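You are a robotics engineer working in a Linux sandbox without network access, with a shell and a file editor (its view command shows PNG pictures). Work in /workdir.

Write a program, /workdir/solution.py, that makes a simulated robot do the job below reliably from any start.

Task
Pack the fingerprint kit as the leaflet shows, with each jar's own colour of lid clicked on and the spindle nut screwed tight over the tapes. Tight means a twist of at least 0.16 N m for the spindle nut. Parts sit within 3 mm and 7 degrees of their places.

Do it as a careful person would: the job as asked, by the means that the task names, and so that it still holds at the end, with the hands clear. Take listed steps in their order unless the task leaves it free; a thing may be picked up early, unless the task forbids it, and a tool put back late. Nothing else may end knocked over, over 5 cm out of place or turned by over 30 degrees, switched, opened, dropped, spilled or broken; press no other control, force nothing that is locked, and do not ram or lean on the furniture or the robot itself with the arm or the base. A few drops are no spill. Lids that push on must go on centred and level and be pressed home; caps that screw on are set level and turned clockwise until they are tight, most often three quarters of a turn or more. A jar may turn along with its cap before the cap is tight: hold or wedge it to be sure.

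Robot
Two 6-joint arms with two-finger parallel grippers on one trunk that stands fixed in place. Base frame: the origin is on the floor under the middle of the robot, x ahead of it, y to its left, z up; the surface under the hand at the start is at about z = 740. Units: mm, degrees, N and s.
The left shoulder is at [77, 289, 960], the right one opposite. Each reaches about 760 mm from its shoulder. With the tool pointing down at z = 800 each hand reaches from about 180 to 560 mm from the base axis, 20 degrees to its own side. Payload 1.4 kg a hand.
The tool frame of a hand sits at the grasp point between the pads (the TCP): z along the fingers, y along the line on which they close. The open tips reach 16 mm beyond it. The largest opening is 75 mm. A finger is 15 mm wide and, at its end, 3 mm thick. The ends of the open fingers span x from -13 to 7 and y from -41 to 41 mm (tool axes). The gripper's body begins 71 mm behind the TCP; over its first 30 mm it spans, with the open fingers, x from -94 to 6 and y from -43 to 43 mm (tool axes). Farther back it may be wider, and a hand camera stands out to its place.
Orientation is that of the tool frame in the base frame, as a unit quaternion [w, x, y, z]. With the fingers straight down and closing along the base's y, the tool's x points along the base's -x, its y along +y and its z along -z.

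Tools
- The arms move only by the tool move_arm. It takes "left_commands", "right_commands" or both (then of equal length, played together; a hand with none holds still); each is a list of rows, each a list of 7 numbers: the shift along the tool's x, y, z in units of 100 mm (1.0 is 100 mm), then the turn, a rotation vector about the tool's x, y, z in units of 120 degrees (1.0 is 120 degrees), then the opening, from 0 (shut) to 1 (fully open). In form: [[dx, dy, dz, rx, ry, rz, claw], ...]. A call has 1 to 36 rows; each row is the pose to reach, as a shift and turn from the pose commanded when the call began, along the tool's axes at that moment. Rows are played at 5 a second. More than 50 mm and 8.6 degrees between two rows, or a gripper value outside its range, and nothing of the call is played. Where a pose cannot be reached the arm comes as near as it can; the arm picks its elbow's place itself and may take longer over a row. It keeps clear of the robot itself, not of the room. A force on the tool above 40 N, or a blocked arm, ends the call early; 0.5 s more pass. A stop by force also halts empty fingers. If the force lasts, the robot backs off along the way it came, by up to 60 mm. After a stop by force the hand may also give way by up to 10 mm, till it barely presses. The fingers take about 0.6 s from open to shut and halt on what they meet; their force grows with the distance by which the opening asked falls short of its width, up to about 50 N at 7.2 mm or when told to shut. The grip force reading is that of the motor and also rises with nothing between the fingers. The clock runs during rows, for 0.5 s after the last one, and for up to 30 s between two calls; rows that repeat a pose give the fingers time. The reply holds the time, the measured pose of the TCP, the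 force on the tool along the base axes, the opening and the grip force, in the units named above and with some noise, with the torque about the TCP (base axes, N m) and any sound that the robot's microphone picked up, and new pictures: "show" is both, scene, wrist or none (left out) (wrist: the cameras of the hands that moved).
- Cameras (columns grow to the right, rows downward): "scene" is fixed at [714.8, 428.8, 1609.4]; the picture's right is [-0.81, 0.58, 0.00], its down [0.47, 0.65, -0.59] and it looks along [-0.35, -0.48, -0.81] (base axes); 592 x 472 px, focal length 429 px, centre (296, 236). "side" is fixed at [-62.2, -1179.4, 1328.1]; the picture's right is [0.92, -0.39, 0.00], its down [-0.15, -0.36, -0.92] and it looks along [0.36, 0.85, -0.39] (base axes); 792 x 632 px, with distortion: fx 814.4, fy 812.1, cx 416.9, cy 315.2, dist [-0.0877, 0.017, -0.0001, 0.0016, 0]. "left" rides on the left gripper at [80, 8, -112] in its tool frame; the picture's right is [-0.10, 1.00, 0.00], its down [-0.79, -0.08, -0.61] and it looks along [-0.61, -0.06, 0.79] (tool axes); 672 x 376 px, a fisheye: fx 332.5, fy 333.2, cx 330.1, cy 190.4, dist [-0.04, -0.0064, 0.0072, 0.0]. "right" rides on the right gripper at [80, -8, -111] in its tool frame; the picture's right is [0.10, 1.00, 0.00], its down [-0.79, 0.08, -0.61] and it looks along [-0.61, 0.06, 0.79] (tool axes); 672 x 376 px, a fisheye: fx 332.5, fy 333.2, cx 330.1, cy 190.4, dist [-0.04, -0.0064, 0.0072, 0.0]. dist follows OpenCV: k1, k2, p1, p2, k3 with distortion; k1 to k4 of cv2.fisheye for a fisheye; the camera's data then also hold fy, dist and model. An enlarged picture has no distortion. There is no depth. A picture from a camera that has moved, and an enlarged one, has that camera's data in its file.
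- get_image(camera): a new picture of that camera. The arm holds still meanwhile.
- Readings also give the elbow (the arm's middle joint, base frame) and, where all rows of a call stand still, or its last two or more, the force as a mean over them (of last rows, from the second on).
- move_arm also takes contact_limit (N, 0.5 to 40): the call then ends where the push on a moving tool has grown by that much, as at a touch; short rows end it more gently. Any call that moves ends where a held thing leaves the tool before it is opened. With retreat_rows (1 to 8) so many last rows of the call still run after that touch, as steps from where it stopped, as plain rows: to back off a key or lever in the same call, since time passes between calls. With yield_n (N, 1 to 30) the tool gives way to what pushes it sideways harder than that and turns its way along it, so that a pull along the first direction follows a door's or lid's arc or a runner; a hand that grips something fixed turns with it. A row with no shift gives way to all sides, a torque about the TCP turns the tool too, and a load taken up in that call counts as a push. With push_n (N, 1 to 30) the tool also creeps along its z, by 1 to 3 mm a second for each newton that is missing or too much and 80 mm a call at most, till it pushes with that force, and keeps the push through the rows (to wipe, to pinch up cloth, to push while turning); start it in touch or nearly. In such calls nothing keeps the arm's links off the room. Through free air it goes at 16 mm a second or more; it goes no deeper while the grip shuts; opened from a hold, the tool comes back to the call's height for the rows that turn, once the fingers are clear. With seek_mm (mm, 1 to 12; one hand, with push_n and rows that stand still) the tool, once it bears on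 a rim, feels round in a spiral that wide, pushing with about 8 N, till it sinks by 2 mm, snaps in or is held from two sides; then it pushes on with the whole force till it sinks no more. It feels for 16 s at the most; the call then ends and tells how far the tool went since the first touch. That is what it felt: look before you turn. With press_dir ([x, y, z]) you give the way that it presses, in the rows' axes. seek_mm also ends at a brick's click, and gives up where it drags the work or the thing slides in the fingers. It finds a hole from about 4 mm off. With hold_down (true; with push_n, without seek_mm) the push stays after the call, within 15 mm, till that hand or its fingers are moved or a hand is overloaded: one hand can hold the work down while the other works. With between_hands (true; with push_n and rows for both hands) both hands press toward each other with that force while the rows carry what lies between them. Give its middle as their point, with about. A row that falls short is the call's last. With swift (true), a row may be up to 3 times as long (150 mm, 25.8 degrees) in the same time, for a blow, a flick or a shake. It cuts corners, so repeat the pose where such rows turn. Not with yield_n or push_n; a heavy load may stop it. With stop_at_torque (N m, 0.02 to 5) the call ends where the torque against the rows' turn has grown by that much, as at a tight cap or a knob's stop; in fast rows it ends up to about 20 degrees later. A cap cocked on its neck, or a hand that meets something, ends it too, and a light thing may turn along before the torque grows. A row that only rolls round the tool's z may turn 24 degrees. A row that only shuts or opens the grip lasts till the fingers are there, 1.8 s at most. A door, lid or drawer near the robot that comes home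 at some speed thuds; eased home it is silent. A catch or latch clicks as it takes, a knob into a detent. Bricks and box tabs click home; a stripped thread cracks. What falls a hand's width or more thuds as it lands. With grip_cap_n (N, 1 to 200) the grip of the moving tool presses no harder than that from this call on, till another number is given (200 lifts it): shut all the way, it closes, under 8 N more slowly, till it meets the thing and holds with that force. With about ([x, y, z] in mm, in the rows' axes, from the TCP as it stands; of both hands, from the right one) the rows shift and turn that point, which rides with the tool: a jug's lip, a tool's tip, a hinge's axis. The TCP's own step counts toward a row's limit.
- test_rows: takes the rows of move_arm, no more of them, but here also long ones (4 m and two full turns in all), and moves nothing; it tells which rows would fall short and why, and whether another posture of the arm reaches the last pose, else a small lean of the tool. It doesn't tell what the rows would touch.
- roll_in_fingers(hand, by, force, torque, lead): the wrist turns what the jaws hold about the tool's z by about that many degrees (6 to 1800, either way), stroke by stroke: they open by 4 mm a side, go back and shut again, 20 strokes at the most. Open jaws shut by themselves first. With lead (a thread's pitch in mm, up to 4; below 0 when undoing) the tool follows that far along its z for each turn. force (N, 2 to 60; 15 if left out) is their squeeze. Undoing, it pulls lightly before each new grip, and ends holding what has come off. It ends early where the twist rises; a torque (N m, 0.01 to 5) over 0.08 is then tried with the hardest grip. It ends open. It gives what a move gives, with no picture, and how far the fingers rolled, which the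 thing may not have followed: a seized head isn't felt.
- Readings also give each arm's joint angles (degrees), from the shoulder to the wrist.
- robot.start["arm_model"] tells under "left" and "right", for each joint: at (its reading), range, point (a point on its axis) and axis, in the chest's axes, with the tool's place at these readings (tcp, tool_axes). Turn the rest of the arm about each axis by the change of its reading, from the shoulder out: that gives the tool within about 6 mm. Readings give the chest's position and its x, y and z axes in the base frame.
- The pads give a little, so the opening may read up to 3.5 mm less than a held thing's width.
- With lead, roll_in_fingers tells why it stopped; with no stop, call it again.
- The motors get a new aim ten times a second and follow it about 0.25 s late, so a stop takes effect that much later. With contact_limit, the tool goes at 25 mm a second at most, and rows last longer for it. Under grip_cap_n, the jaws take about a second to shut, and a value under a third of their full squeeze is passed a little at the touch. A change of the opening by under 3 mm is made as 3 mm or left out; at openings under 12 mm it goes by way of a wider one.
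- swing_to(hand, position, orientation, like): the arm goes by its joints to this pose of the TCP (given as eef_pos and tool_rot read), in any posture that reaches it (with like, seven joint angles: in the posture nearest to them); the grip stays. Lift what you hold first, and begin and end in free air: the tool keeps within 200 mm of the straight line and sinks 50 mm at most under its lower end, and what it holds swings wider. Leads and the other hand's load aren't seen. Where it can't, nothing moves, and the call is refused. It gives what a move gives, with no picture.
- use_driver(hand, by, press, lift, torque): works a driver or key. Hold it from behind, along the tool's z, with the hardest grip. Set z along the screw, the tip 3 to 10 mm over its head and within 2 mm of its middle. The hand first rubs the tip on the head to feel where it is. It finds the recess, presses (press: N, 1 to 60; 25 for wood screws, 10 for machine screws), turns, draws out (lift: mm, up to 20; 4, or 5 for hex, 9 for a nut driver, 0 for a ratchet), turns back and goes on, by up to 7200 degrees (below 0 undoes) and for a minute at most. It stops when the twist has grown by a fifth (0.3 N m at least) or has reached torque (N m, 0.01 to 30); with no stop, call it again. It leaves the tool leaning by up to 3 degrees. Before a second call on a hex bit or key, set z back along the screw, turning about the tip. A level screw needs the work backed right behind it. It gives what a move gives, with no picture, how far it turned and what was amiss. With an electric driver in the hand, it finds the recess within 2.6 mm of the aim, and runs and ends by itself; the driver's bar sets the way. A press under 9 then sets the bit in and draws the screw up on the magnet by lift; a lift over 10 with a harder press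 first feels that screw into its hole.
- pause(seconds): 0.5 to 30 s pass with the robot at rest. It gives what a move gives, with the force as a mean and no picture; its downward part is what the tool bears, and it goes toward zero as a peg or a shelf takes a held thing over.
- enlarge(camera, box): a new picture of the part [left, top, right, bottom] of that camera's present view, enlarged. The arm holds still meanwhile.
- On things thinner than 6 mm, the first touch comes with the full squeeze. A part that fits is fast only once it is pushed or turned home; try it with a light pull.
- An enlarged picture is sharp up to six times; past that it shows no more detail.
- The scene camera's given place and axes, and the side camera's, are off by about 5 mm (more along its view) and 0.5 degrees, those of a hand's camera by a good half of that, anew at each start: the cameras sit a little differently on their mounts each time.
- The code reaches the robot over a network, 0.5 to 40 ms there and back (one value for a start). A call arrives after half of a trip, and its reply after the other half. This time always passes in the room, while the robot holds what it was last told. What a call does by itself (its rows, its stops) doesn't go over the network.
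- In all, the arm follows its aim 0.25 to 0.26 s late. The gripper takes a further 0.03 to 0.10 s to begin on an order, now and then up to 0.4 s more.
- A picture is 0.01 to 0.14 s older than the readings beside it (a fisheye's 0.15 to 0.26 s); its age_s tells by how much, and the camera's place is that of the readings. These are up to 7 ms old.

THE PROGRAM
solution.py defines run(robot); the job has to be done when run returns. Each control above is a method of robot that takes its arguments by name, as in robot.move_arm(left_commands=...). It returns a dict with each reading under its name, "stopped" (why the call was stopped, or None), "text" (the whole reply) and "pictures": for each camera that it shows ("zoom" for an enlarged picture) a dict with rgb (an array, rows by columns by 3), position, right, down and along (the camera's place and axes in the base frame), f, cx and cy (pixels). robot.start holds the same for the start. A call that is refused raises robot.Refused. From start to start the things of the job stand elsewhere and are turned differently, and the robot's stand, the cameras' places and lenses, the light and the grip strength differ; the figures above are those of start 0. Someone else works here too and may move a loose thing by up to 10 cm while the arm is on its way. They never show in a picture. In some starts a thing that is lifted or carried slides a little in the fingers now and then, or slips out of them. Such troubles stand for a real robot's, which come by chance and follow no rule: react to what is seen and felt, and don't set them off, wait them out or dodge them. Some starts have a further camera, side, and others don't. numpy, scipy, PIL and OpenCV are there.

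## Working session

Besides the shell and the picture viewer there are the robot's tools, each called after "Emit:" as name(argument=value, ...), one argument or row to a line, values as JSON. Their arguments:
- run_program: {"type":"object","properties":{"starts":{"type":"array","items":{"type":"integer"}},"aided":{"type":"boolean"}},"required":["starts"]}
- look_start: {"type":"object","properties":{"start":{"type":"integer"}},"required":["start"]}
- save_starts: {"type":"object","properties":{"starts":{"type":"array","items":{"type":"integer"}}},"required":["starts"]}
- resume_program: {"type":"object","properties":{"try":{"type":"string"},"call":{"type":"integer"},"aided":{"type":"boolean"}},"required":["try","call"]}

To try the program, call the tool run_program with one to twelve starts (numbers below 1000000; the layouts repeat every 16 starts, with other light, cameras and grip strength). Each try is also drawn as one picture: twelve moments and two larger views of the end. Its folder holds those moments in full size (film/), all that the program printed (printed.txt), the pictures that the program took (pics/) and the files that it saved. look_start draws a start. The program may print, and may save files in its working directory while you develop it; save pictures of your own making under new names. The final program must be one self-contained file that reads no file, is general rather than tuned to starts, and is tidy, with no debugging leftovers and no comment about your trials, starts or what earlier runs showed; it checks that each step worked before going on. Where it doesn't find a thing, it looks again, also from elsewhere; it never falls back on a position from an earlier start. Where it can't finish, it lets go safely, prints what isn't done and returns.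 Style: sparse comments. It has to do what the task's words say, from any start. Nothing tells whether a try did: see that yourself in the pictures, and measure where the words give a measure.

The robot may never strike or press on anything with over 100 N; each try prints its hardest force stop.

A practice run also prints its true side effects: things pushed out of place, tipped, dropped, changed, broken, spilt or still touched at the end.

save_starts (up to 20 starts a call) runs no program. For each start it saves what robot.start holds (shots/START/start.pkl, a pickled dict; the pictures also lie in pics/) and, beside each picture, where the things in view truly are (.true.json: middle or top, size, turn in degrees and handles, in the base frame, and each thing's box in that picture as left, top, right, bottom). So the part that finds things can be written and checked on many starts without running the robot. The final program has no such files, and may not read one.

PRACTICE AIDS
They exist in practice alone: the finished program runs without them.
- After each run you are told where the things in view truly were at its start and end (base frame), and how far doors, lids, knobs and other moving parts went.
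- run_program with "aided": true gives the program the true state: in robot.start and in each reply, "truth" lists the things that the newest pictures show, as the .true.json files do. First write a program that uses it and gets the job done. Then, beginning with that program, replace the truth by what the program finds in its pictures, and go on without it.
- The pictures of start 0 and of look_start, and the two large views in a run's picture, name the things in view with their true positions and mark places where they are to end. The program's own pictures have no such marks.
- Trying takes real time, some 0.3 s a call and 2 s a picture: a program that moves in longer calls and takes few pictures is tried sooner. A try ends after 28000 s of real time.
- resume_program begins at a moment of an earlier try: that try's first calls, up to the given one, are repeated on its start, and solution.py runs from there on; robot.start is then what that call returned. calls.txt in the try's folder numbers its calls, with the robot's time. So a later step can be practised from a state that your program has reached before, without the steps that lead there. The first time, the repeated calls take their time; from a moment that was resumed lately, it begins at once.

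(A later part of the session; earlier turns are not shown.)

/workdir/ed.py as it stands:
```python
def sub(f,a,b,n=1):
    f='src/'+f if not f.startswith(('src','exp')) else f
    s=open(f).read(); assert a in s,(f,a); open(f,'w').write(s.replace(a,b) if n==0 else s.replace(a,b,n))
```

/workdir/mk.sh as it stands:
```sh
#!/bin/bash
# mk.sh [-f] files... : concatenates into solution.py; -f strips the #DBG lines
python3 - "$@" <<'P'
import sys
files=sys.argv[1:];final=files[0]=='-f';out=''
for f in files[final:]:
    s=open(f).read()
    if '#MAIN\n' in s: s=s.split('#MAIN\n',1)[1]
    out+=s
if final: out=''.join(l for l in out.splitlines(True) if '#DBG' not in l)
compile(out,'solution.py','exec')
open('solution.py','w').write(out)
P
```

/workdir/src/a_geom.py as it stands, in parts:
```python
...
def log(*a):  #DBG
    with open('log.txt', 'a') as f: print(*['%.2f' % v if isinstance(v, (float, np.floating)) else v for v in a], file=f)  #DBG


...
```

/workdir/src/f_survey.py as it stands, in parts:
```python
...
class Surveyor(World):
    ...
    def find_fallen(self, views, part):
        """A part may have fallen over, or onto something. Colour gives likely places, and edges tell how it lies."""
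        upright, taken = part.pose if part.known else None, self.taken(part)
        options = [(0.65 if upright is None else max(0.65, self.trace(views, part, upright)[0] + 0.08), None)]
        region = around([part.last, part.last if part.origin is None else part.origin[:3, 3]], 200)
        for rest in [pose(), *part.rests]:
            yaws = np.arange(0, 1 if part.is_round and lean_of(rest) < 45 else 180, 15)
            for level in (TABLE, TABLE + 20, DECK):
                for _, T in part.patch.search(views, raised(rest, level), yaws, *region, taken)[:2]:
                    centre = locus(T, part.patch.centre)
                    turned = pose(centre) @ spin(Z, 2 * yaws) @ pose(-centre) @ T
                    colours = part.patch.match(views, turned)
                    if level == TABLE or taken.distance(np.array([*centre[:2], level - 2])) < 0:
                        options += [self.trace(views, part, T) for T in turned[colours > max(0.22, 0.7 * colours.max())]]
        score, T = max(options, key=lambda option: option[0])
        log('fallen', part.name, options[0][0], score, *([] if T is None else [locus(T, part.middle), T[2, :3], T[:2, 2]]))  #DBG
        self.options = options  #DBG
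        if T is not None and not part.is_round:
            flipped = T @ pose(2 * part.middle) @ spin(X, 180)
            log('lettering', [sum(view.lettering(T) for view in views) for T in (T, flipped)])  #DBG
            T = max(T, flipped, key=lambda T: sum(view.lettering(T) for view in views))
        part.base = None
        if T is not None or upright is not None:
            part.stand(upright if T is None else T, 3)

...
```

```bash
cd /workdir && cat src/d_arm.py src/g_plan.py
```

```text
from c2_detect import *
#MAIN


# ---------------------------------------------------------------- the arms

FRICTION = np.array([0.04, 0.3, 0.15, 0.55, 0.4, 0.45])
STIFFNESS = np.array([5.2, 6.1, 4.5, 0.38, 0.18, 0.16])
BACKLASH = np.array([0.137, 0.055, 0.015, 0.08, 0.04, 0.04])
SAG = np.array([0, 0.035, 0.045, 0.3, 0.6, 0])
WANDER = np.array([0.05, 0.06, 0.06, 0.09, 0.09, 0.09])
FOOTING = np.array([0, 0, -3, 0, -1.0, 0])
PARKED = np.array([-35, -35, 115, 70, 90, 0], float)
OPEN = 75.0
PAD = np.array([-0.5, 0, 11])
BODY = Solids([(pose(), FURNITURE.solids[1:])])
FINGER = np.array([  # spheres: x, z, radius
    (5, 14.5, 1.5), (-0.5, 14.5, 1.5), (-6, 10, 2), (5, 8, 2), (-12, 4, 2.3), (4.5, 1, 2.5), (-4, 2, 2.5), (-19, -3, 2.8),
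    (4, -7, 3.2), (-8, -8, 3), (-25, -11, 3.5), (3.5, -15, 4), (-10, -17, 4), (-33, -21, 5), (2, -24, 5.5), (-15, -27, 6),
    (-42, -31, 7), (0, -35, 8), (-20, -38, 8.5), (-55, -42, 8), (-3, -48, 11), (-25, -52, 11), (-48, -52, 10), (-68, -49, 9),
    (-86, -51, 9)])
HAND = np.vstack([grid(range(-84, 0, 20), (-33, -11, 11, 33), [-70], [11]), grid([-44], [0], (-100, -130, -160), [30]),
                  (-85, 0, -95, 18), grid(range(0, 70, 15), [0], [-120], [9]),
                  moved(pose((85, 0, -115)) @ spin(Y, -37), grid(*[(-5.5, 5.5)] * 3, [9]))])
LIMBS = {1: grid([0], [0], range(135, 270, 65), [42]), 2: np.c_[between((0, 0, 30), (245, 0, 60), 5), np.full(5, 36)],
         3: np.array([(0, 0, 0, 38), (50, 0, -74, 38), (78, 0, -74, 34)])}


def reachable(q):
    if not np.isfinite(q).all():
        raise Failure('a pose is out of reach')
    return q


def strides(side, path):
    """How many rows each step of a path takes at full pace."""
    poses = forward(side, path)
    steps = to_twist(inverse(poses[:-1]) @ poses[1:])
    return np.maximum(norm(steps[:, :3], axis=1) / 44, norm(steps[:, 3:], axis=1) / 7.2)


def limb_spheres(side, q):
    frames = links(side, q)
    return np.concatenate([moved(frames[i], spheres) for i, spheres in LIMBS.items()], -2)


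def hand_spheres(side, opening):
    x, z, radius = FINGER.T
    hand = HAND + np.outer(HAND[:, 0] >= 0, [0, 8 * side, 0, 0])
    return np.vstack([np.c_[x, sign * (opening / 2 + radius), z, radius] for sign in (1, -1)] + [hand])


class Arm:
    """Moves one arm, and learns how its true pose differs from what its motors read."""

    def __init__(self, robot, belief, name):
        self.robot, self.belief, self.name, self.side = robot, belief, name, SIDES[name]
        self.errors = belief.add(np.r_[0.8, 0.7, 0.7, 3.5, 3, 3, 0.02 + BACKLASH / 4, 0.03 + SAG / 4])
        self.wander = belief.add(WANDER)
        self.base = belief.add([13, 7, 4, 0.3, 0.5, 0.5])
        self.mount = belief.add([3, 3, 3, 0.3, 0.3, 0.3])
        self.leads = np.array([-FRICTION, FRICTION])
        self.play, self.q, self.opening, self.load, self.heard = np.zeros(6), None, OPEN, None, ''
        self.snags = []  # tool poses near which something went wrong
        self.read(robot.start)
        self.command = forward(self.side, self.q)
        self.picture = Picture(robot.start['pictures'][name])
        self.eye = inverse(self.command) @ self.picture.nominal

    def read(self, reply, path=()):
        get = lambda key: np.array(reply[f'{self.name}_{key}'])
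        q = get('joint angles')[[0, 1, 3, 4, 5, 6]]
        T, turn = forward(self.side, q), Rotation.from_quat(np.roll(get('tool_rot'), -1))
        miss = np.r_[get('eef_pos') - T[:3, 3], (turn * Rotation.from_matrix(T[:3, :3].T)).as_rotvec(degrees=True)]
        rates = jacobian(self.side, q) * np.repeat([np.pi / 180, 1], 3)[:, None]
        q = q + np.linalg.solve(rates.T @ rates + np.eye(6), rates.T @ miss)
        if self.q is not None:
            steps = np.diff(np.vstack([self.q, *path, q]), axis=0)
            for step in steps:
                self.play = self.play_after(step)
            self.belief.fade(self.wander, np.exp(-abs(steps).sum(0) / 10 - abs(steps).sum() / 100), WANDER)
        self.q, self.width = q, float(get('gripper_width'))
        self.force, self.torque = get('force'), get('ft_torque')
        self.heard += str(reply.get('heard') or '')
        self.clock = reply['clock']  #DBG

    def play_after(self, step):
        return np.clip(self.play + step / 0.15, -1, 1)

    def offsets(self, x, q):
        """True joint angles less their readings: zero errors, play, sag, and a foot shift that fades at full stretch."""
        *frames, tool = links(self.side, q)
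        reach = np.hypot(*np.moveaxis(np.array(frames + [tool])[..., :2, 3] - shoulder(self.side)[:2], -1, 0))
        hand = (reach[4] + reach[6]) / 2
        weight = np.stack([0 * hand, 11 * reach[2] + 9 * reach[3] + 13 * hand - 33 * reach[1],
                           9 * (reach[3] - reach[2]) + 13 * (hand - reach[2]), 12 * (hand - reach[3]),
                           700 * np.cos(np.radians(q[..., 4])), 0 * hand], -1) / 1000
        zero, play, sag = np.split(x[..., self.errors], 3, -1)
        nudge = pose(shoulder(self.side)) @ from_twist(0.01 * (FOOTING + x[..., self.base])) @ pose(-shoulder(self.side))
        shift = 100 * (backward(self.side, nudge @ tool) - q)
        shift *= 8.6 / np.maximum(abs(shift).max(-1, keepdims=True), 8.6)
        return zero + (play - BACKLASH) * self.play_after(q - self.q) + (sag + SAG) * weight + shift + x[..., self.wander]

    def locate(self, x, q=None):
        q = self.q if q is None else q
        return forward(self.side, q + self.offsets(x, q))

    def camera(self, x, picture):
        return self.locate(x) @ self.eye @ from_twist(x[..., self.mount])

    @property
    def pose(self):
        return self.locate(self.belief.mean)

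    def solids(self, whole=True):
        """What hides things from a camera; the hand's own sees only the fingers."""
        groups = [(self.pose, finger_shape(self.width).solids)]
        if whole:
            limbs = limb_spheres(self.side, backward(self.side, self.pose))
            spheres = np.vstack([limbs, moved(self.pose, hand_spheres(self.side, 0)[-17:])])
            groups.append((pose(), np.c_[spheres[:, [0, 1, 2, 3, 3, 3]], np.ones(len(spheres))]))
        return groups

    def solve(self, T):
        """The readings at which the tool truly has these poses."""
        q = true = backward(self.side, T)
        for _ in range(7):
            q = true - self.offsets(self.belief.mean, q)
        return q

    def leeway(self, q):
        """Room to the joint limits and to the robot's body; the robot enforces both on its readings."""
        spheres = moved(forward(self.side, q), hand_spheres(self.side, 90))
        spheres[..., -8:, 3] += 13  # the camera
        return np.minimum(slack(q), (BODY.distance(spheres[..., :3], 60) - spheres[..., 3]).min(-1) - 4)

    def send(self, path, opening=None, hold=0, **options):
        """Plays one row for each set of joint angles; returns why the arm stopped short, if it did."""
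        self.opening = self.opening if opening is None else float(np.clip(opening, 0, OPEN))
        path = reachable(np.vstack([self.aim, path] + [path[-1]] * hold))
        counts = (strides(self.side, path) / 1.11).astype(int) + 2
        path = np.vstack([np.linspace(a, b, count)[1:] for a, b, count in zip(path, path[1:], counts)])
        for part in np.array_split(path, (len(path) + 35) // 36):
            poses = forward(self.side, part)
            steps = to_twist(inverse(self.command) @ poses) / np.repeat([100, 120], 3)
            rows = np.c_[steps, np.full(len(part), self.opening / OPEN)]
            reply = self.robot.move_arm(**{f'{self.name}_commands': rows.tolist()}, **options)
            extra = {k: v for k, v in reply.items() if v and not k.startswith(('left', 'right', 'chest', 'clock', 'pictures', 'text', 'truth'))}; lines = [l for l in reply['text'].split('\n') if not l.startswith(('left_', 'right_', 'chest', 'clock')) and 'joints allow' not in l]  #DBG
            if extra or lines: log('    REPLY', extra, lines)  #DBG
            if reply['stopped'] or 'out of reach' in reply['text']:
                self.read(reply)
                self.command = forward(self.side, self.q)
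                if 'left the tool' in str(reply['stopped']):
                    raise Failure('it has slipped out of the fingers')
                return reply['stopped'] or 'out of reach'
            self.read(reply, part[:-hold - 3])
            self.command = poses[-1]
        return ''

    @property
    def aim(self):
        return backward(self.side, self.command)

    def sync(self):
        """Gives the last command anew, since a stop of either arm shifts the commands of both."""
        position, turn = self.command[:3, 3], np.roll(Rotation.from_matrix(self.command[:3, :3]).as_quat(), 1)
        with suppress(self.robot.Refused):
            self.read(self.robot.swing_to(hand=self.name, position=position.tolist(), orientation=turn.tolist(),
                                          like=np.insert(self.aim, 2, 0).tolist()))
            return  #DBG
        log('    SYNC REFUSED')  #DBG

    def follow(self, *legs, speeds=(1.0,), **options):
        """Runs through legs of joint angles, easing in and out, and leading each joint by its friction at the end."""
        rows = self.aim[None]
        for leg, speed in zip(legs, speeds):
            path = reachable(np.vstack([rows[-1], leg]))
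            path = np.vstack([np.linspace(a, b, 8, endpoint=False) for a, b in zip(path, path[1:])] + [path[-1]])
            clock = np.r_[0, np.cumsum(strides(self.side, path) / speed + 1e-6)]
            moments = easing(int(clock[-1]) + 3) * clock[-1]
            rows = np.vstack([rows, np.array([np.interp(moments, clock, joint) for joint in path.T]).T])
        rows[-1] += self.lead(rows[-1] - rows[-3])
        return self.send(rows[1:], **options)

    def slide(self, T, point=np.zeros(3), step=12, hold=2, **options):
        """A straight move that brings a point of the tool to its place; wrist joints that are nearly right stay put."""
        start, goal = self.pose, reachable(self.solve(T))
        still = abs(goal - self.q) < [0, 0, 0, 0, 0.6, 0.6]
        near = self.locate(self.belief.mean, np.where(still, self.q, goal))
        way = to_twist(inverse(start) @ pose(locus(T, point) - locus(near, point)) @ near)
        count = int(max(norm(way[:3]), 5 * norm(way[3:])) / step) + 3
        path = self.solve(start @ from_twist(np.outer(easing(count), way)))
        self.goal = np.where(still, self.q, path[-1])
        return self.send(path + np.where(still, self.aim - path[-1], self.lead(path[-1] - self.q)), hold=hold, **options)

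    def lead(self, change):
        share = np.clip(change / 0.06, -1, 1)
        return self.leads.mean(0) + share * (self.leads[1] - self.leads[0]) / 2

    def lower(self, T, point=np.zeros(3), tolerance=np.inf):
        """Comes down to a pose in free air, anew if it lands too far aside, and learns how far the joints trail."""
        for attempt in range(5):
            if attempt:
                self.slide(raised(T, 8), point, hold=0)
                self.sync()
            start = self.q
            stopped = self.slide(T, point)
            miss = locus(self.pose, point) - locus(T, point)
            if stopped or miss[2] > 8:
                log('    BLOCKED', miss)  #DBG
                raise Failure('the arm was stopped on its way down')
            for j in np.flatnonzero((abs(self.goal - start) > 0.4) & (miss[2] < 1.8)):
                self.leads[int(self.goal[j] > start[j]), j] += 0.25 * np.clip(self.goal[j] - self.q[j], -0.6, 0.6)
            log('    lower', miss, 'dq', self.goal - start, 'err', self.goal - self.q)  #DBG
            if norm(miss * [1, 1, 0.4]) < tolerance + 0.2 * attempt:
                return
        if norm(miss) > 4:
            raise Failure('the hand does not get to its place')

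    def bear(self, force=np.zeros(3), torque=np.zeros(3), point=np.zeros(3), rows=1, **options):
        """Aims each joint beyond its reading by as much as gives this force and torque at a point of the tool."""
        rates = jacobian(self.side, backward(self.side, self.pose))
        effort = rates.T @ np.r_[force / 1000, torque + np.cross(self.pose[:3, :3] @ point, force) / 1000]
        return self.send(np.linspace(self.aim, self.q + effort / STIFFNESS, rows + 1)[1:], **options)

    def rise(self, height):
        """Goes straight up, as far as the arm reaches."""
        poses = raised(self.pose, np.arange(height, 0, -5))
        usable = self.leeway(self.solve(poses)) > min(0, self.leeway(self.q)) - 1
        if usable.any():
            self.slide(poses[usable.argmax()])

    def creep(self, rows, force, **options):
        """Goes down by up to 3 mm a row, or till it bears on something. Rows that stand still don't scatter the aim."""
        self.send(self.aim[None], hold=rows - 1, push_n=force, press_dir=(-self.command[2, :3]).tolist(), **options)
        self.command = forward(self.side, self.q)

    def twist(self, poses, torque):
        """Turns through the poses; returns whether the torque ended that early."""
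        path = self.solve(poses)
        return 'torque' in self.send(path + self.lead(path[-1] - path[-2]), hold=1, stop_at_torque=torque)

    def squeeze(self, force):
        self.send(self.aim[None], 0, hold=2, grip_cap_n=force)

    def open(self, opening):
        self.send(self.aim[None], opening, hold=2)
from f_survey import *
#MAIN


# ---------------------------------------------------------------- planning

PITCHES = np.r_[-30:30:5, 30:61:1.25]
STEEP = np.r_[PITCHES, 62.5:71:2.5, 80:111:10, -110:-59:10]
SPARE = 12
Plan = namedtuple('Plan', 'cost arm grip grasp site')


def grasps(part, grip):
    """Tool poses in a part's frame, by pitch and heading."""
    headings = np.arange(0, 360, 12.0) if grip.heading is None else grip.heading + np.array([0.0, 180])
    turns = tool_pose(np.zeros(3), headings, (STEEP if part.lies else PITCHES)[:, None]) @ pose(-PAD)
    tips = moved(turns, np.insert(FINGER[:2], 1, 0, axis=1))
    return raised(turns, grip.tips - (tips[..., 2] - tips[..., 3]).min(-1))


def hover_height(part, grip):
    return 2 * part.middle[2] - grip.tips + 30


def heading_of(T):
    return np.degrees(np.arctan2(-T[0, 1], T[1, 1]))


def arc(side, start, end):
    """Tool poses that swing about the shoulder and keep what is held upright."""
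    ends, leans = [], []
    for T in (start, end):
        x, y, _ = T[:3, 3] - shoulder(side)
        swing = np.degrees(np.arctan2(y, x))
        ends.append([swing, np.hypot(x, y), T[2, 3], swing + wrap(heading_of(T) - swing)])
        leans.append(spin(Z, -heading_of(T)) @ pose(turn=T[:3, :3]))
    share = np.linspace(0, 1, 16)
    swing, radius, height, heading = np.linspace(*ends, len(share)).T
    position = shoulder(side) * [1, 1, 0] + np.c_[radius * np.cos(np.radians(swing)), radius * np.sin(np.radians(swing)), height]
    return pose(position) @ spin(Z, heading) @ leans[0] @ from_twist(np.outer(share, to_twist(inverse(leans[0]) @ leans[1])))


class Planner(Surveyor):
    venture = None  # the arm that travelled last, and its goal

    def obstacles(self, arm, *left_out):
        other = next(other for other in self.arms if other is not arm)
        hand = moved(forward(other.side, PARKED), hand_spheres(other.side, OPEN))
        low, high = hand[:, :3].min(0) - 20, hand[:, :3].max(0) + 20
        groups = [(pose(), FURNITURE.solids), (pose(), Shape().solid((low + high) / 2, (high - low) / 2).solids)]
        return groups + [(thing.pose, thing.shape.solids) for thing in self.things(*left_out)]

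    def gaps(self, arm, poses, spheres, obstacles):
        """How far the spheres that ride on the tool, and those of the limbs, are from the obstacles."""
        spheres = np.concatenate([moved(poses, spheres), limb_spheres(arm.side, backward(arm.side, poses))], -2)
        return obstacles.distance(spheres[..., :3], 80) - spheres[..., 3], norm(spheres[..., :3] - poses[..., None, :3, 3], axis=-1)

    def rate(self, arm, poses, opening, lift, groups, margin=0):
        """The cost of lowering the hand to each of these poses; infinite where it can't be done."""
        flat = poses.reshape(-1, 4, 4)
        q, above, cost = arm.solve(flat), arm.solve(raised(flat, lift)), np.full(len(flat), np.inf)
        leeway = np.minimum(arm.leeway(q) - 0.5, arm.leeway(above))
        usable, heights = leeway > 0, np.r_[np.linspace(0, lift, 4), lift + 25, lift + 50]
        q, elbow, stack = q[usable], np.minimum(q, above)[usable, 2], raised(flat[usable][:, None], heights)
        if usable.any():
            gaps, far = self.gaps(arm, stack, hand_spheres(arm.side, opening), Solids(groups))
            room = np.nan_to_num(gaps / (1.5 + 0.05 * far)).min(1)
            strain = (np.maximum(60 - elbow, 0) / 14) ** 2 + (np.maximum(11 - slack(q), 0) / 3) ** 2 + ((q[:, 4] - 90) / 25) ** 2
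            strain += (q[:, 5] / 120) ** 2 + (lean_of(flat[usable] @ DOWN) / 30) ** 2 + 10 * np.maximum(margin - leeway[usable], 0)
            for T in arm.snags:
                strain += 8 * np.exp(-((to_twist(inverse(T) @ flat[usable]) / np.repeat([120, 25], 3)) ** 2).sum(1))
            want = np.maximum(2.5 - room, 0)
            cost[usable] = np.where(room.min(1) > -0.15, strain + 3 * want.max(1) ** 2 + 10 * want.mean(1), np.inf)
        return cost.reshape(poses.shape[:-2])

    def rate_grasps(self, part, T, lift, second_grip=4):
        """For each arm and grip, the costs of taking or leaving the part at this pose, by pitch and heading."""
        costs = {}
        for arm in self.arms:
            for grip in part.kind.grips:
                poses = grasps(part, grip)
                palm = moved(poses, HAND)
                fits = (Solids([(pose(), part.shape.solids)]).distance(palm[..., :3]) - palm[..., 3]).min(-1) > 3
                fits &= abs((T @ poses)[..., 2, 1]) < 0.2  # the fingers come straight down, so they have to close on the level
                in_view = arm.picture.holds(arm.picture.project(apply(inverse(poses @ arm.eye), -10 * Z[None])[..., 0, :]))
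                height = max(lift, hover_height(part, grip))
                cost = self.rate(arm, T @ poses, grip.width + SPARE, height, self.obstacles(arm, part), margin=2.5)
                costs[arm, grip] = np.where(fits, cost + second_grip * part.kind.grips.index(grip) + 3 * ~in_view, np.inf)
        return costs

    def plan(self, part):
        """The best way to take a part to its seat, or else to a free site from which it can be taken there."""
        def join(first, second, extra, site):
            totals = {key: first[key] + second[key].min(1, keepdims=True) + extra for key in first}
            arm, grip = key = min(totals, key=lambda key: totals[key].min())
            return Plan(totals[key].min(), arm, grip, grasps(part, grip).reshape(-1, 4, 4)[totals[key].argmin()], site)

        source = self.rate_grasps(part, part.pose, 0)
        goals = [(self.rate_grasps(part, self.seat(part), part.kind.entry + 25, 20 if part.kind is NUTS else 6), 0, None)]
        best = join(source, *goals[0])
        log('direct', best.cost)  #DBG
        for sites in self.stages(part):
            if best.cost > 20:
                relays = [(self.rate_grasps(part, site, 0), site) for site in sites]
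                for _ in range(1 + part.lies):
                    goals += [(relay, min(join(relay, *goal).cost for goal in goals) + 8, site) for relay, site in relays]
                best = min((join(source, *goal) for goal in goals), key=lambda plan: plan.cost)
        if not np.isfinite(best.cost):
            part.lose()
            raise Failure('no grip reaches it')
        log('plan', part.name, best.cost, best.arm.name, best.grip, 'pitch', np.degrees(np.arcsin(-best.grasp[2, 0])), 'heading', heading_of(part.pose @ best.grasp), 'site', None if best.site is None else best.site[:2, 3], 'q', best.arm.solve(part.pose @ best.grasp))  #DBG
        return best

    def stages(self, part):
        """Where a part may be set down on its way: upright and, before that, lying as it does but turned."""
        if not part.is_slim:
            yield self.free_sites(part)
        if part.lies:
            near = self.free_sites(part, [np.sign(part.pose[1, 3])], 330)[:4, None] @ spin(Z, np.arange(0, 360, 30))
            if not part.is_slim:
                yield near[:, :1 if part.is_round else 6].reshape(-1, 4, 4)
            yield near.reshape(-1, 4, 4) @ max(part.rests, key=lambda T: abs(T[2, :3] @ part.pose[2, :3]))

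    def plan_strokes(self, nut):
        """The grasp from which the hand turns the nut farthest with ease, and that angle."""
        options = []
        for (arm, grip), costs in self.rate_grasps(nut, nut.pose, 0).items():
            for count in range(1, 17):
                costs = np.maximum(costs, np.roll(costs, 1, axis=1))
                grasp = grasps(nut, grip).reshape(-1, 4, 4)[costs.argmin()]
                options.append((Plan(costs.min() + 200 / count, arm, grip, grasp, None), 12.0 * count))
        plan, sweep = min(options, key=lambda option: option[0].cost)
        log('strokes', plan.cost, plan.arm.name, 'pitch', np.degrees(np.arcsin(-plan.grasp[2, 0])), 'heading', heading_of(nut.pose @ plan.grasp), sweep)  #DBG
        if not np.isfinite(plan.cost):
            raise Failure('no grip can turn it')
        return plan, sweep

    def free_sites(self, part, sides=(1, -1), handy=450):
        solids = Solids([(pose(), FURNITURE.solids[1:])] + [(thing.pose, thing.shape.solids) for thing in self.things(part)])
        room = solids.distance(self.tabletop + 20 * Z, 100)
        reach = np.max([norm(self.tabletop[:, :2] - shoulder(side)[:2], axis=1) for side in sides], 0)
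        merit, sites = np.where(room > max(50, part.middle[2] + 6), room - np.maximum(reach, handy) / 3, -np.inf), []
        while len(sites) < 8 and np.isfinite(merit).any():
            sites.append(self.tabletop[merit.argmax()])
            merit[norm(self.tabletop - sites[-1], axis=1) < 70] = -np.inf
        return pose(np.reshape(sites, (-1, 3)))

    def travel(self, arm, goal, opening=None):
        """Takes the tool up, across and down to a pose, clear of everything."""
        arm.sync()
        start, load, self.venture = arm.pose, arm.load, (arm, goal)
        spheres = hand_spheres(arm.side, max(arm.width, opening or 0))
        if load:
            spheres = np.vstack([spheres, moved(load.local(self.belief.mean), load.shape.spheres)])
        obstacles, options = Solids(self.obstacles(arm, load)), []
        lowest, tilts = min(start[2, 3], goal[2, 3]), [0] if load and load.kind is JARS else [0, 20]
        cramped = lambda T: T[0, 3] < 230 and T[2, 3] < 880
        detours = [0, 100] if cramped(start) or cramped(goal) else [0]
        for detour, tilt, height, radius in grid(detours, tilts, np.arange(lowest, 1120, 25), (800, 540, 440, 360, 280)):
            tops = []
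            for T in (start, goal):
                out = (T[:3, 3] - shoulder(arm.side)) * [1, 1, 0]
                shift = max(height - T[2, 3], 0) * Z - unit(out) * max(norm(out) - radius, 0) + detour * cramped(T) * X
                tops.append(pose(shift) @ T @ spin(-Y, tilt))
            legs = [arc(arm.side, a, b) for a, b in zip([start, *tops], [*tops, goal])]
            paths = [arm.solve(leg[1:]) for leg in legs]
            leeway = arm.leeway(np.vstack(paths)).min() - min(0, arm.leeway(arm.q)) + 1
            if leeway > 0:
                gaps = self.gaps(arm, np.array(legs), spheres, obstacles)[0]
                wanted = np.minimum(20, np.array([gaps[0, 0], np.full(gaps.shape[-1], 99), gaps[2, -1]])[:, None] - 2)
                least = np.minimum(wanted, 0.3 * wanted) - 1
                room = min(((gaps - least) / (wanted - least)).min(), leeway)
                speeds = np.clip(gaps.min((1, 2)) / 30, 0.45, 0.8 if load else 1)
                steps = [(path, speed) for path, speed, leg in zip(paths, speeds, legs) if norm(leg[0] - leg[-1]) > 0.01]
                options += [(min(room, 1) - height / 1500, steps)] * int(room >= 0)
                if room >= 0: options[-1] += (detour, tilt, height, radius, room, speeds)  #DBG
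                if room >= 1:
                    break
        if not options:
            self.dump(arm.name, goal, opening)  #DBG
            raise Failure('the way there is blocked')
        paths, speeds = zip(*max(options, key=lambda option: option[0])[1])
        log('  travel', arm.name, goal[:3, 3], 'via', *max(options, key=lambda option: option[0])[2:])  #DBG
        if arm.follow(*paths, speeds=speeds, opening=opening, hold=2):
            raise Failure('the arm was stopped on its way')

    def park(self, arm):
        if self.leaflet.known and arm.pose[2, 3] < 925:
            self.travel(arm, arm.locate(self.belief.mean, PARKED))
        super().park(arm)
```

```bash
cd /workdir && python3 - <<'E'
from ed import sub
sub('f_survey.py',"        score, T = max(options, key=lambda option: option[0])\n        log('fallen', part.name, options[0][0], score,","        _, T = max(options, key=lambda option: option[0])\n        log('fallen', part.name, options[0][0], _,")
E
./mk.sh -f src/[a-h]*.py && python3 lint.py; sed -n 1,385p solution.py
```

```text
unused: {'run': [1864], 'WOOD': [553]}
camera 574 {'x', 'picture'}
camera 763 {'picture'}
undefined: set()
[]
"""Packs the fingerprint kit. Units are mm, degrees, N and s; poses are 4x4 matrices."""
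from collections import namedtuple
from contextlib import suppress

import cv2
import numpy as np
from numpy.linalg import norm
from scipy.optimize import linear_sum_assignment
from scipy.spatial.transform import Rotation

TABLE, DECK = 740.0, 774.0
SIDES = {'left': 1, 'right': -1}
X, Y, Z = np.eye(3)


class Failure(Exception):
    pass


# ---------------------------------------------------------------- geometry

def unit(v):
    return v / np.maximum(norm(v, axis=-1, keepdims=True), 1e-9)


def rotation(vector):
    v = np.radians(vector)
    angle = norm(v, axis=-1)[..., None, None]
    k = np.cross(np.eye(3), v[..., None, :])
    return np.eye(3) + np.sinc(angle / np.pi) * k + 0.5 * np.sinc(angle / (2 * np.pi)) ** 2 * (k @ k)


def pose(position=(0, 0, 0), turn=np.eye(3)):
    position = np.asarray(position, float)
    T = np.zeros(np.broadcast_shapes(position.shape[:-1], turn.shape[:-2]) + (4, 4))
    T[..., :3, :3], T[..., :3, 3], T[..., 3, 3] = turn, position, 1
    return T


def spin(axis, angle):
    return pose(turn=rotation(np.multiply.outer(angle, axis)))


def inverse(T):
    back = np.swapaxes(T[..., :3, :3], -1, -2)
    return pose(-(back @ T[..., :3, 3:])[..., 0], back)


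def from_twist(d):
    return pose(d[..., :3], rotation(d[..., 3:]))


def to_twist(T):
    turn = Rotation.from_matrix(T[..., :3, :3].reshape(-1, 3, 3)).as_rotvec(degrees=True)
    return np.concatenate([T[..., :3, 3], turn.reshape(T.shape[:-2] + (3,))], -1)


def apply(T, points):
    return points @ np.swapaxes(T[..., :3, :3], -1, -2) + T[..., None, :3, 3]


def moved(T, spheres):
    points = apply(T, spheres[:, :3])
    return np.concatenate([points, np.broadcast_to(spheres[:, 3:], points.shape[:-1] + (1,))], -1)


def locus(T, point):
    return T[:3, :3] @ point + T[:3, 3]


def raised(T, height):
    return pose(np.multiply.outer(height, Z)) @ T


def yaw_of(T):
    return np.degrees(np.arctan2(T[..., 1, 0], T[..., 0, 0]))


def lean_of(T):
    return np.degrees(np.arccos(np.clip(T[..., 2, 2], -1, 1)))


def wrap(angle, period=360):
    return (angle + period / 2) % period - period / 2


def circle(count):
    angle = (np.arange(count) + 0.5) * 2 * np.pi / count
    return np.stack([np.cos(angle), np.sin(angle), 0 * angle], -1)


def between(a, b, count):
    return np.add(a, np.multiply.outer((np.arange(count) + 0.5) / count, np.subtract(b, a)))


def easing(count):
    pace = np.cumsum(np.minimum(1, 0.4 * np.minimum(np.arange(count) + 1, count - np.arange(count))))
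    return pace / pace[-1]


def grid(*axes):
    return np.stack(np.meshgrid(*axes, indexing='ij'), -1).reshape(-1, len(axes)).astype(float)


# ---------------------------------------------------------------- kinematics

DOWN = pose(turn=np.diag([-1.0, 1.0, -1.0]))
JOINT_POINTS = np.array([(0, 0, 0), (20, 0, 0), (20, 0, 264), (265, 0, 324), (265, 0, 250), (265, 0, 250)], float)
JOINT_ZERO = np.array([0, 0, 90, 90, 90, 0], float)
JOINT_LOW = np.array([-110, -60, 17, -87, 15, -117], float)
JOINT_HIGH = np.array([110, 110, 165, 87, 165, 117], float)


def tool_pose(position, heading, pitch):
    """Fingers down, leaning towards the heading by the pitch, and closing along a level line."""
    return pose(position) @ spin(Z, heading) @ spin(-Y, pitch) @ DOWN


def shoulder(side):
    return np.array([60.0, 300.0 * side, 960.0])


def joint_axes(side):
    return np.array([-side * Z, Y, Y, Y, side * X, side * Z])


def links(side, q):
    """The frames of the six links, each at its joint, and that of the tool."""
    turns = rotation((q - JOINT_ZERO)[..., None] * joint_axes(side))
    frames, T = [], pose(shoulder(side))
    for i, offset in enumerate(np.diff(JOINT_POINTS, axis=0, prepend=0)):
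        T = T @ pose(offset, turns[..., i, :, :])
        frames.append(T)
    return frames + [T @ pose([-44, 0, -166.3]) @ DOWN]


def forward(side, q):
    return links(side, q)[-1]


def jacobian(side, q):
    """Columns: the tool's shift and turn, in base axes, for one radian of each joint."""
    *frames, tool = links(side, q)
    axes = np.array([T[:3, :3] @ axis for T, axis in zip(frames, joint_axes(side))])
    return np.vstack([np.cross(axes, tool[:3, 3] - np.array(frames)[:, :3, 3]).T, axes.T])


def backward(side, T):
    """Joint angles for tool poses; NaN where the arm is too short."""
    wrist = T[..., :3, 3] - 166.3 * T[..., :3, 2] - 44 * T[..., :3, 0] - shoulder(side)
    swing = np.arctan2(wrist[..., 1], wrist[..., 0])
    R = spin(-Z, np.degrees(swing)) @ T @ DOWN
    tip = np.arctan2(R[..., 0, 2], R[..., 2, 2])
    out = np.hypot(wrist[..., 0], wrist[..., 1]) - 20 + 74 * np.sin(tip)
    up = wrist[..., 2] + 74 * np.cos(tip)
    upper, lower = 264, np.hypot(245, 60)
    cosine = (out ** 2 + up ** 2 - upper ** 2 - lower ** 2) / (2 * upper * lower)
    bend = np.arccos(np.where(abs(cosine) <= 1, cosine, np.nan))
    q2 = np.arctan2(out, up) - np.arctan2(lower * np.sin(bend), upper + lower * np.cos(bend))
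    q3 = bend + np.arctan2(60, 245)
    q5 = np.pi / 2 - side * np.arcsin(np.clip(R[..., 1, 2], -1, 1))
    q6 = side * np.arctan2(R[..., 1, 0], R[..., 1, 1])
    return np.degrees(np.stack([-side * swing, q2, q3, tip - q2 - q3 + np.pi, q5, q6], -1))


def slack(q):
    """Degrees to the nearest joint limit; negative where the pose is out of reach."""
    return np.nan_to_num(np.minimum(q - JOINT_LOW, JOINT_HIGH - q).min(-1), nan=-99)


# ---------------------------------------------------------------- pictures

class Picture:
    def __init__(self, data):
        self.rgb = data['rgb']
        self.size = np.array(self.rgb.shape[1::-1])
        u, _, vt = np.linalg.svd(np.array([data['right'], data['down'], data['along']], float).T)
        self.nominal = pose(data['position'], u @ vt)
        self.focal = np.array([data['f'], data.get('fy', data['f'])], float)
        self.centre = np.array([data['cx'], data['cy']]) - 0.5
        self.fisheye = data.get('model') == 'fisheye'
        self.dist = np.resize(np.r_[data.get('dist', []), np.zeros(5)], 5)
        self.linear = cv2.GaussianBlur((self.rgb.astype(np.float32) / 100) ** 1.8, (0, 0), 0.7)

    def project(self, points):
        xy, depth, k = points[..., :2], points[..., 2:], self.dist
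        if self.fisheye:
            angle = np.arctan2(norm(xy, axis=-1, keepdims=True), depth)
            m = unit(xy) * angle * np.polyval([k[3], k[2], k[1], k[0], 1], angle ** 2)
        else:
            m = np.clip(xy / np.maximum(depth, 1e-3), -3, 3)
            r2 = np.minimum((m ** 2).sum(-1, keepdims=True), 1.5)
            skew = 2 * m * (m @ k[[3, 2]])[..., None] + r2 * k[[3, 2]]
            m = m * np.polyval([k[4], k[1], k[0], 1], r2) + skew
        return m * self.focal + self.centre

    def holds(self, pixels, margin=3):
        return ((pixels > margin) & (pixels < self.size - 1 - margin)).all(-1)


def sample(image, pixels):
    flat = pixels.reshape(-1, 2).astype(np.float32)
    rows = np.resize(flat, (len(flat) // 1024 + 1, 1024, 2))
    values = cv2.remap(image, rows, None, cv2.INTER_LINEAR, borderMode=cv2.BORDER_REPLICATE)
    return values.reshape((-1,) + image.shape[2:])[:len(flat)].reshape(pixels.shape[:-1] + image.shape[2:])


# ---------------------------------------------------------------- shapes

class Shape:
    """Edges for fitting to pictures, and upright boxes and cylinders for occlusion and collision."""

    def __init__(self):
        self.edges = np.zeros((0, 3, 3))  # point, tangent, direction towards the darker side (or zero)
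        self.rods = np.zeros((0, 11))     # point on the axis, axis, free side (or zero), radius, taper
        self.solids = np.zeros((0, 7))    # centre, half sizes, round or not
        self.cores = np.zeros((0, 7))

    def line(self, a, b, spacing=4, dark=(0, 0, 0)):
        points = between(a, b, int(norm(np.subtract(b, a)) / spacing) + 1)
        rows = np.stack(np.broadcast_arrays(points, unit(np.subtract(b, a, dtype=float)), dark), 1)
        self.edges = np.vstack([self.edges, rows])
        return self

    def ring(self, radius, z, at=(0, 0), dark=False):
        out = circle(int(12 + 1.4 * radius))
        rows = np.stack([radius * out + [*at, z], np.cross(Z, out), -out * dark], 1)
        self.edges = np.vstack([self.edges, rows])
        return self

    def rod(self, a, b, r0, r1, free=(0, 0, 0), count=0):
        length = norm(np.subtract(b, a))
        ends = [[*end, *np.subtract(b, a) / length, *free, radius, (r1 - r0) / length] for end, radius in ((a, r0), (b, r1))]
        self.rods = np.vstack([self.rods, between(*ends, count or int(length / 3) + 1)])
        return self

    def rim(self, radius, z, bevel):
        out = circle(int(12 + 1.4 * radius))
        rows = np.c_[(radius - bevel) * out + (z - bevel) * Z, np.cross(Z, out), unit(out + Z), 0 * out[:, :2] + [bevel, 0]]
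        self.rods = np.vstack([self.rods, rows])
        return self

    def solid(self, centre, half, is_round=False, core=None):
        self.solids = np.vstack([self.solids, [*centre, *half, is_round]])
        if core is not None:
            self.cores = np.vstack([self.cores, [*centre, *np.subtract(core, 0.3), is_round]])
        return self

    def lathe(self, profile, rings, at=(0, 0)):
        for (r0, z0), (r1, z1) in zip(profile, profile[1:]):
            if z1 - z0 > 3:
                self.rod((*at, z0), (*at, z1), r0, r1)
            if z1 > z0:
                wide, slim, half = max(r0, r1), min(r0, r1), (z1 - z0) / 2
                self.solid((*at, z0 + half), (wide, wide, half), True, (slim, slim, half + 0.25))
        for radius, z in rings:
            self.ring(radius, z, at)
        return self

    def box(self, low, high, bevel=0.0, spacing=4):
        low, high = np.add(low, bevel), np.subtract(high, bevel)
        corners = grid(*zip(low, high))
        for i, j in grid(range(8), range(8)).astype(int):
            if i < j and (corners[i] != corners[j]).sum() == 1:
                step = 2 * unit(corners[j] - corners[i])
                if bevel:
                    free = unit(np.sign((corners[i] + corners[j] - low - high).round(3)))
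                    self.rod(corners[i] + step / 2, corners[j] - step / 2, bevel, bevel, free, 20)
                else:
                    self.line(corners[i] + step, corners[j] - step, spacing)
        half = (high - low) / 2
        return self.solid(low + half, half + bevel, core=half + 0.7 * bevel)

    @property
    def spheres(self):
        return np.vstack([np.pad(self.edges[::3, 0], ((0, 0), (0, 1))), self.rods[::3, [0, 1, 2, 9]]])

    def outline(self, eye):
        centre, axis, free, radius, taper = np.hsplit(self.rods, [3, 6, 9, 10])
        along = ((eye - centre) * axis).sum(1, keepdims=True)
        across = eye - centre - along * axis
        cosine = (radius + taper * along) / np.maximum(norm(across, axis=1, keepdims=True), 1e-6)
        rows, ridge = [self.edges], (free[:, 2] > 0) & (radius[:, 0] < 1.5) & ((across * free)[:, :2].sum(1) > 0)
        for sign in (1, -1):
            out = cosine * unit(across) + sign * np.sqrt(np.maximum(1 - cosine ** 2, 0)) * np.cross(axis, unit(across))
            exists = (abs(cosine[:, 0]) < 1) & (((out - 0.7 * free) * free).sum(1) >= 0)
            rows.append(np.stack([centre + radius * out, axis + taper * out, 0 * out], 1)[exists])
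            ridge &= ~exists
        rows = np.vstack(rows + [np.stack([centre + radius * Z, axis, 0 * free], 1)[ridge]])
        return rows[~Solids([(pose(), self.cores)]).hide(eye, rows[:, 0])]


class Solids:
    def __init__(self, groups):
        groups = [(T, rows) for T, rows in groups if len(rows)]
        self.frames = np.vstack([np.zeros((0, 4, 4))] + [T @ pose(rows[:, :3]) for T, rows in groups])
        rows = np.vstack([np.zeros((0, 7))] + [rows for _, rows in groups])
        self.half, self.is_round = rows[:, 3:6], rows[:, 6] > 0

    def hide(self, eye, points, margin=0.0):
        """Which points lie behind or inside a solid."""
        frames = inverse(self.frames)
        start = apply(frames, np.atleast_2d(eye))
        way = apply(frames, points) - start + 1e-9
        half = (self.half + [margin, margin, 0])[:, None]
        t0, t1 = (-half - start) / way, (half - start) / way
        near, far = np.minimum(t0, t1).max(-1), np.maximum(t0, t1).min(-1)
        a, b = (way[..., :2] ** 2).sum(-1), (way * start)[..., :2].sum(-1)
        root = np.sqrt(np.maximum(b * b - a * ((start[..., :2] ** 2).sum(-1) - half[..., 0] ** 2), 0))
        near = np.where(self.is_round[:, None], np.maximum(near, (-b - root) / a), near)
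        far = np.where(self.is_round[:, None], np.minimum(far, (-b + root) / a), far)
        return ((near < far) & (near < 1) & (far > 0)).any(0)

    def distance(self, points, limit=60.0):
        flat = points.reshape(-1, 3)
        best = np.full(len(flat), float(limit))
        for T, half, is_round in zip(self.frames, self.half, self.is_round):
            near = np.flatnonzero((abs(flat - T[:3, 3]) < abs(T[:3, :3]) @ half + limit).all(1))
            local = abs((flat[near] - T[:3, 3]) @ T[:3, :3])
            if is_round:
                local[:, 0], local[:, 1] = np.hypot(local[:, 0], local[:, 1]), -1e3
            gap = local - half
            best[near] = np.minimum(best[near], norm(np.maximum(gap, 0), axis=1) + np.minimum(gap.max(1), 0))
        return best.reshape(points.shape[:-1])


def caddy_shape():
    shape = Shape().box((-170, -80, TABLE - DECK), (170, 80, 0), spacing=7)
    shape.edges = shape.edges[shape.edges[:, 0, 2] > TABLE - DECK + 1]
    for x, radius in ((-140, 6.75), (-98, 6.75), (-56, 6.75), (-5, 12.75), (53, 19.75)):
        shape.ring(radius, 0, (x, 42), dark=True)
    shape.ring(27, 0, (-125, -40), dark=True).ring(27, 0, (-60, -40)).ring(27, 0, (5, -40))
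    shape.ring(22.8, 0, (-60, -40), dark=True)
    for x, sign in grid((66, 104, 142), (1, -1)):
        shape.line((x + sign * 8.75, -67, 0), (x + sign * 8.75, -13, 0), dark=-sign * X)
        shape.line((x - 7, sign * 28.75 - 40, 0), (x + 7, sign * 28.75 - 40, 0), dark=-sign * Y)
    return shape.lathe([(12, 0), (12, 47), (9, 50), (3, 50), (3, 61.3), (2.3, 62)], [(12, 47), (9, 50), (2.3, 62)], (125, 40))


def finger_shape(opening):
    outer = [(6.5, 2.5, 13.3), (6.9, 3.6, 5.9), (6.7, 5.2, -3.2), (7.1, 6.8, -13), (7.7, 8.9, -19.5), (7.8, 12.5, -28.4),
             (8.2, 19.7, -46.4)]
    inner = [(-1.8, 0, 15.8), (-4.7, -0.2, 14.8), (-12.3, -0.2, 7), (-17.7, -0.1, 0.9), (-27, 0.4, -9.6), (-41.3, 1.4, -25.7)]
    slices = [(-8, 3, 11, 16), (-15, 4, 4, 11), (-24, 5.5, -6, 4), (-37, 9, -20, -6), (-55, 16, -38, -20), (-94, 23, -71, -38)]
    shape = Shape().solid((-42, 0, -86), (52, 45, 15))
    for sign in (1, -1):
        for line in (outer, inner) if opening > 30 else (outer,):
            points = np.add(line, opening / 2 * Y) * [1, sign, 1]
                shape.line(a, b, 2.5)
        for back, thick, low, high in slices:
            centre = ((back + 7.5) / 2, sign * (opening + thick) / 2, (low + high) / 2)
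            shape.solid(centre, ((7.5 - back) / 2, thick / 2, (high - low) / 2))
    return shape


CADDY = caddy_shape()
JAR = Shape().lathe([(21, 0), (21, 36), (18, 36), (18, 45), (17, 46)], [(21, 1.5), (21, 23), (21, 35.7), (18, 45), (15.9, 46)])
LID = Shape().lathe([(22.4, 0), (22.4, 13), (21, 15)], [(22.4, 0)]).rim(21.9, 15, 1)
CARD = Shape().box((-8, -28, 0), (8, 28, 66), bevel=2.2)
INK = Shape().box((-8, -27.6, 0), (8, 27.6, 66), bevel=2.2)
TAPE = Shape().lathe([(27, 0), (27, 24)], [(27, 0), (27, 24), (14.7, 24), (12.9, 24)])
NUT = Shape().lathe([(18, 0), (18, 16), (16, 18)], [(18, 0)]).rim(17.2, 18, 1.2)
TORCH = Shape().lathe([(11.9, 0), (11.9, 62), (14.4, 68), (14.4, 86)], [(11.9, 1), (14.4, 86), (12, 86)])
LOUPE = Shape().lathe([(19, 0), (19, 26), (16, 29), (16, 44)], [(19, 1.4), (19, 26), (16, 44), (12.9, 44)])
BRUSH = Shape().lathe([(6, 0), (6, 82), (6.5, 82), (6.5, 98), (7, 98), (9.5, 113), (12, 128), (12, 128.2), (8, 134)],
                      [(6, 1), (6.5, 82), (7, 98), (12, 128), (8, 134)])
WAND = Shape().lathe([(6, 0), (6, 82), (7.9, 82), (7.9, 101), (7, 102)], [(6, 1), (7.9, 82), (7, 102)])
BRUSH_RACK = Shape().box((-80, -25, 0), (80, 25, 26))
CARD_RACK = Shape().box((-75, -40, 0), (75, 40, 20))
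LEAFLET = Shape().box((0, -109, 0), (2, 311, 300), spacing=12).box((-0.2, -73, 11), (0, 73, 80), spacing=7)
LEAFLET.solid((60, 101, 150), (58, 200, 150))
FURNITURE = Shape().solid((500, 0, TABLE - 50), (600, 1500, 50)).solid((40, 0, 830), (120, 430, 30))
FURNITURE.solid((0, 0, 1200), (45, 45, 400), True)
FURNITURE.solid((60, 300, 920), (50, 50, 70), True).solid((60, -300, 920), (50, 50, 70), True)


# ---------------------------------------------------------------- fitting shapes to pictures

STEP = 1e-3
NUDGES = from_twist(np.vstack([np.zeros(6), STEP * np.eye(6)]))


def image_edges(picture, T, rows):
    """Pixels of the edge points and their normals, which point to the darker side where that is known."""
```

```bash
cd /workdir && grep -n "log(\|pickle\|DBG\|open(\|imwrite\|truth\|print(\|time\b" solution.py; grep -n "#" solution.py | cut -c1-160
```

```text
568:        shades = np.log(cv2.GaussianBlur(picture.rgb.astype(np.float32), (0, 0), 0.8) + 6) @ OPPONENTS
570:        cost = [(((shades - mean) / spread) ** 2).sum(-1) + 2 * np.log(spread.prod()) for mean, spread in COLOURS.reshape(-1, 2, 3)]
605:        shades = np.log(sample(self.picture.linear, self.picture.project(apply(self.to_camera, points))).sum(1) + 0.03)
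895:    def open(self, opening):
1623:        arm.open(arm.width + SPARE)
1748:            arm.open(plan.grip.width + SPARE)
1773:                arm.open(max(arm.opening, arm.width + SPARE))
1797:                print(f'{part.name}: {failure}')
1822:            arm.open(arm.width + SPARE)
1873:            print(f'{arm.name} hand: {failure}')
1875:    print('Not done: ' + ', '.join(undone) if undone else 'The kit is packed.')
20:# ---------------------------------------------------------------- geometry
105:# ---------------------------------------------------------------- kinematics
171:# ---------------------------------------------------------------- pictures
208:# ---------------------------------------------------------------- shapes
214:        self.edges = np.zeros((0, 3, 3))  # point, tangent, direction towards the darker side (or zero)
215:        self.rods = np.zeros((0, 11))     # point on the axis, axis, free side (or zero), radius, taper
216:        self.solids = np.zeros((0, 7))    # centre, half sizes, round or not
378:# ---------------------------------------------------------------- fitting shapes to pictures
500:        lengths = 1 / np.exp(-(gaps ** 2).sum(-1) / 144 - (gaps * normals).sum(-1) ** 2 / 2.25).sum(1)  # each line counts once
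551:# ---------------------------------------------------------------- finding things by colour
554:COLOURS = np.array([  # warmth, magenta and brightness against the table's, then their spreads
661:# ---------------------------------------------------------------- the arms
673:FINGER = np.array([  # spheres: x, z, radius
720:        self.snags = []  # tool poses near which something went wrong
789:        spheres[..., -8:, 3] += 13  # the camera
899:# ---------------------------------------------------------------- the kit
901:Grip = namedtuple('Grip', 'width tips heading')  # height of the fingertips over the foot; heading None: any
902:# foot: its height at the start; entry: the way into its seat; rests: its middle's height and its turn once fallen over
916:KIT = [  # in the leaflet's order: name, kind, colour, place of the foot on the caddy, what it rests on
1031:        # The line where a part enters the caddy looks like its foot, so the deck hides a little more than it does.
1038:            agrees = agrees and norm((fit.pose - fit.guess)[:3, 3]) < 6.5  # from afar, one edge passes for the next
1121:# ---------------------------------------------------------------- the survey
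1316:# ---------------------------------------------------------------- planning
1355:    venture = None  # the arm that travelled last, and its goal
1395:                fits &= abs((T @ poses)[..., 2, 1]) < 0.2  # the fingers come straight down, so they have to close on the level
1498:# ---------------------------------------------------------------- the job
1530:    unsure = True  # whether the table has to be looked over before the next step
1531:    way, setbacks = None, 0  # the plan for the part in hand, and how often it was tried
1562:            self.belief.mean, self.belief.cov = before  # the looks may have fitted the wrong edges
```

```bash
cd /workdir && cp solution.py old/final_077.py && cp -r src old/src_077 && md5sum solution.py && df -h /workdir | tail -1
```

```text
d86116735e0a96e2593bfa5c45428ceb  solution.py
/dev/vda        252G   12G   70G  15% /
```

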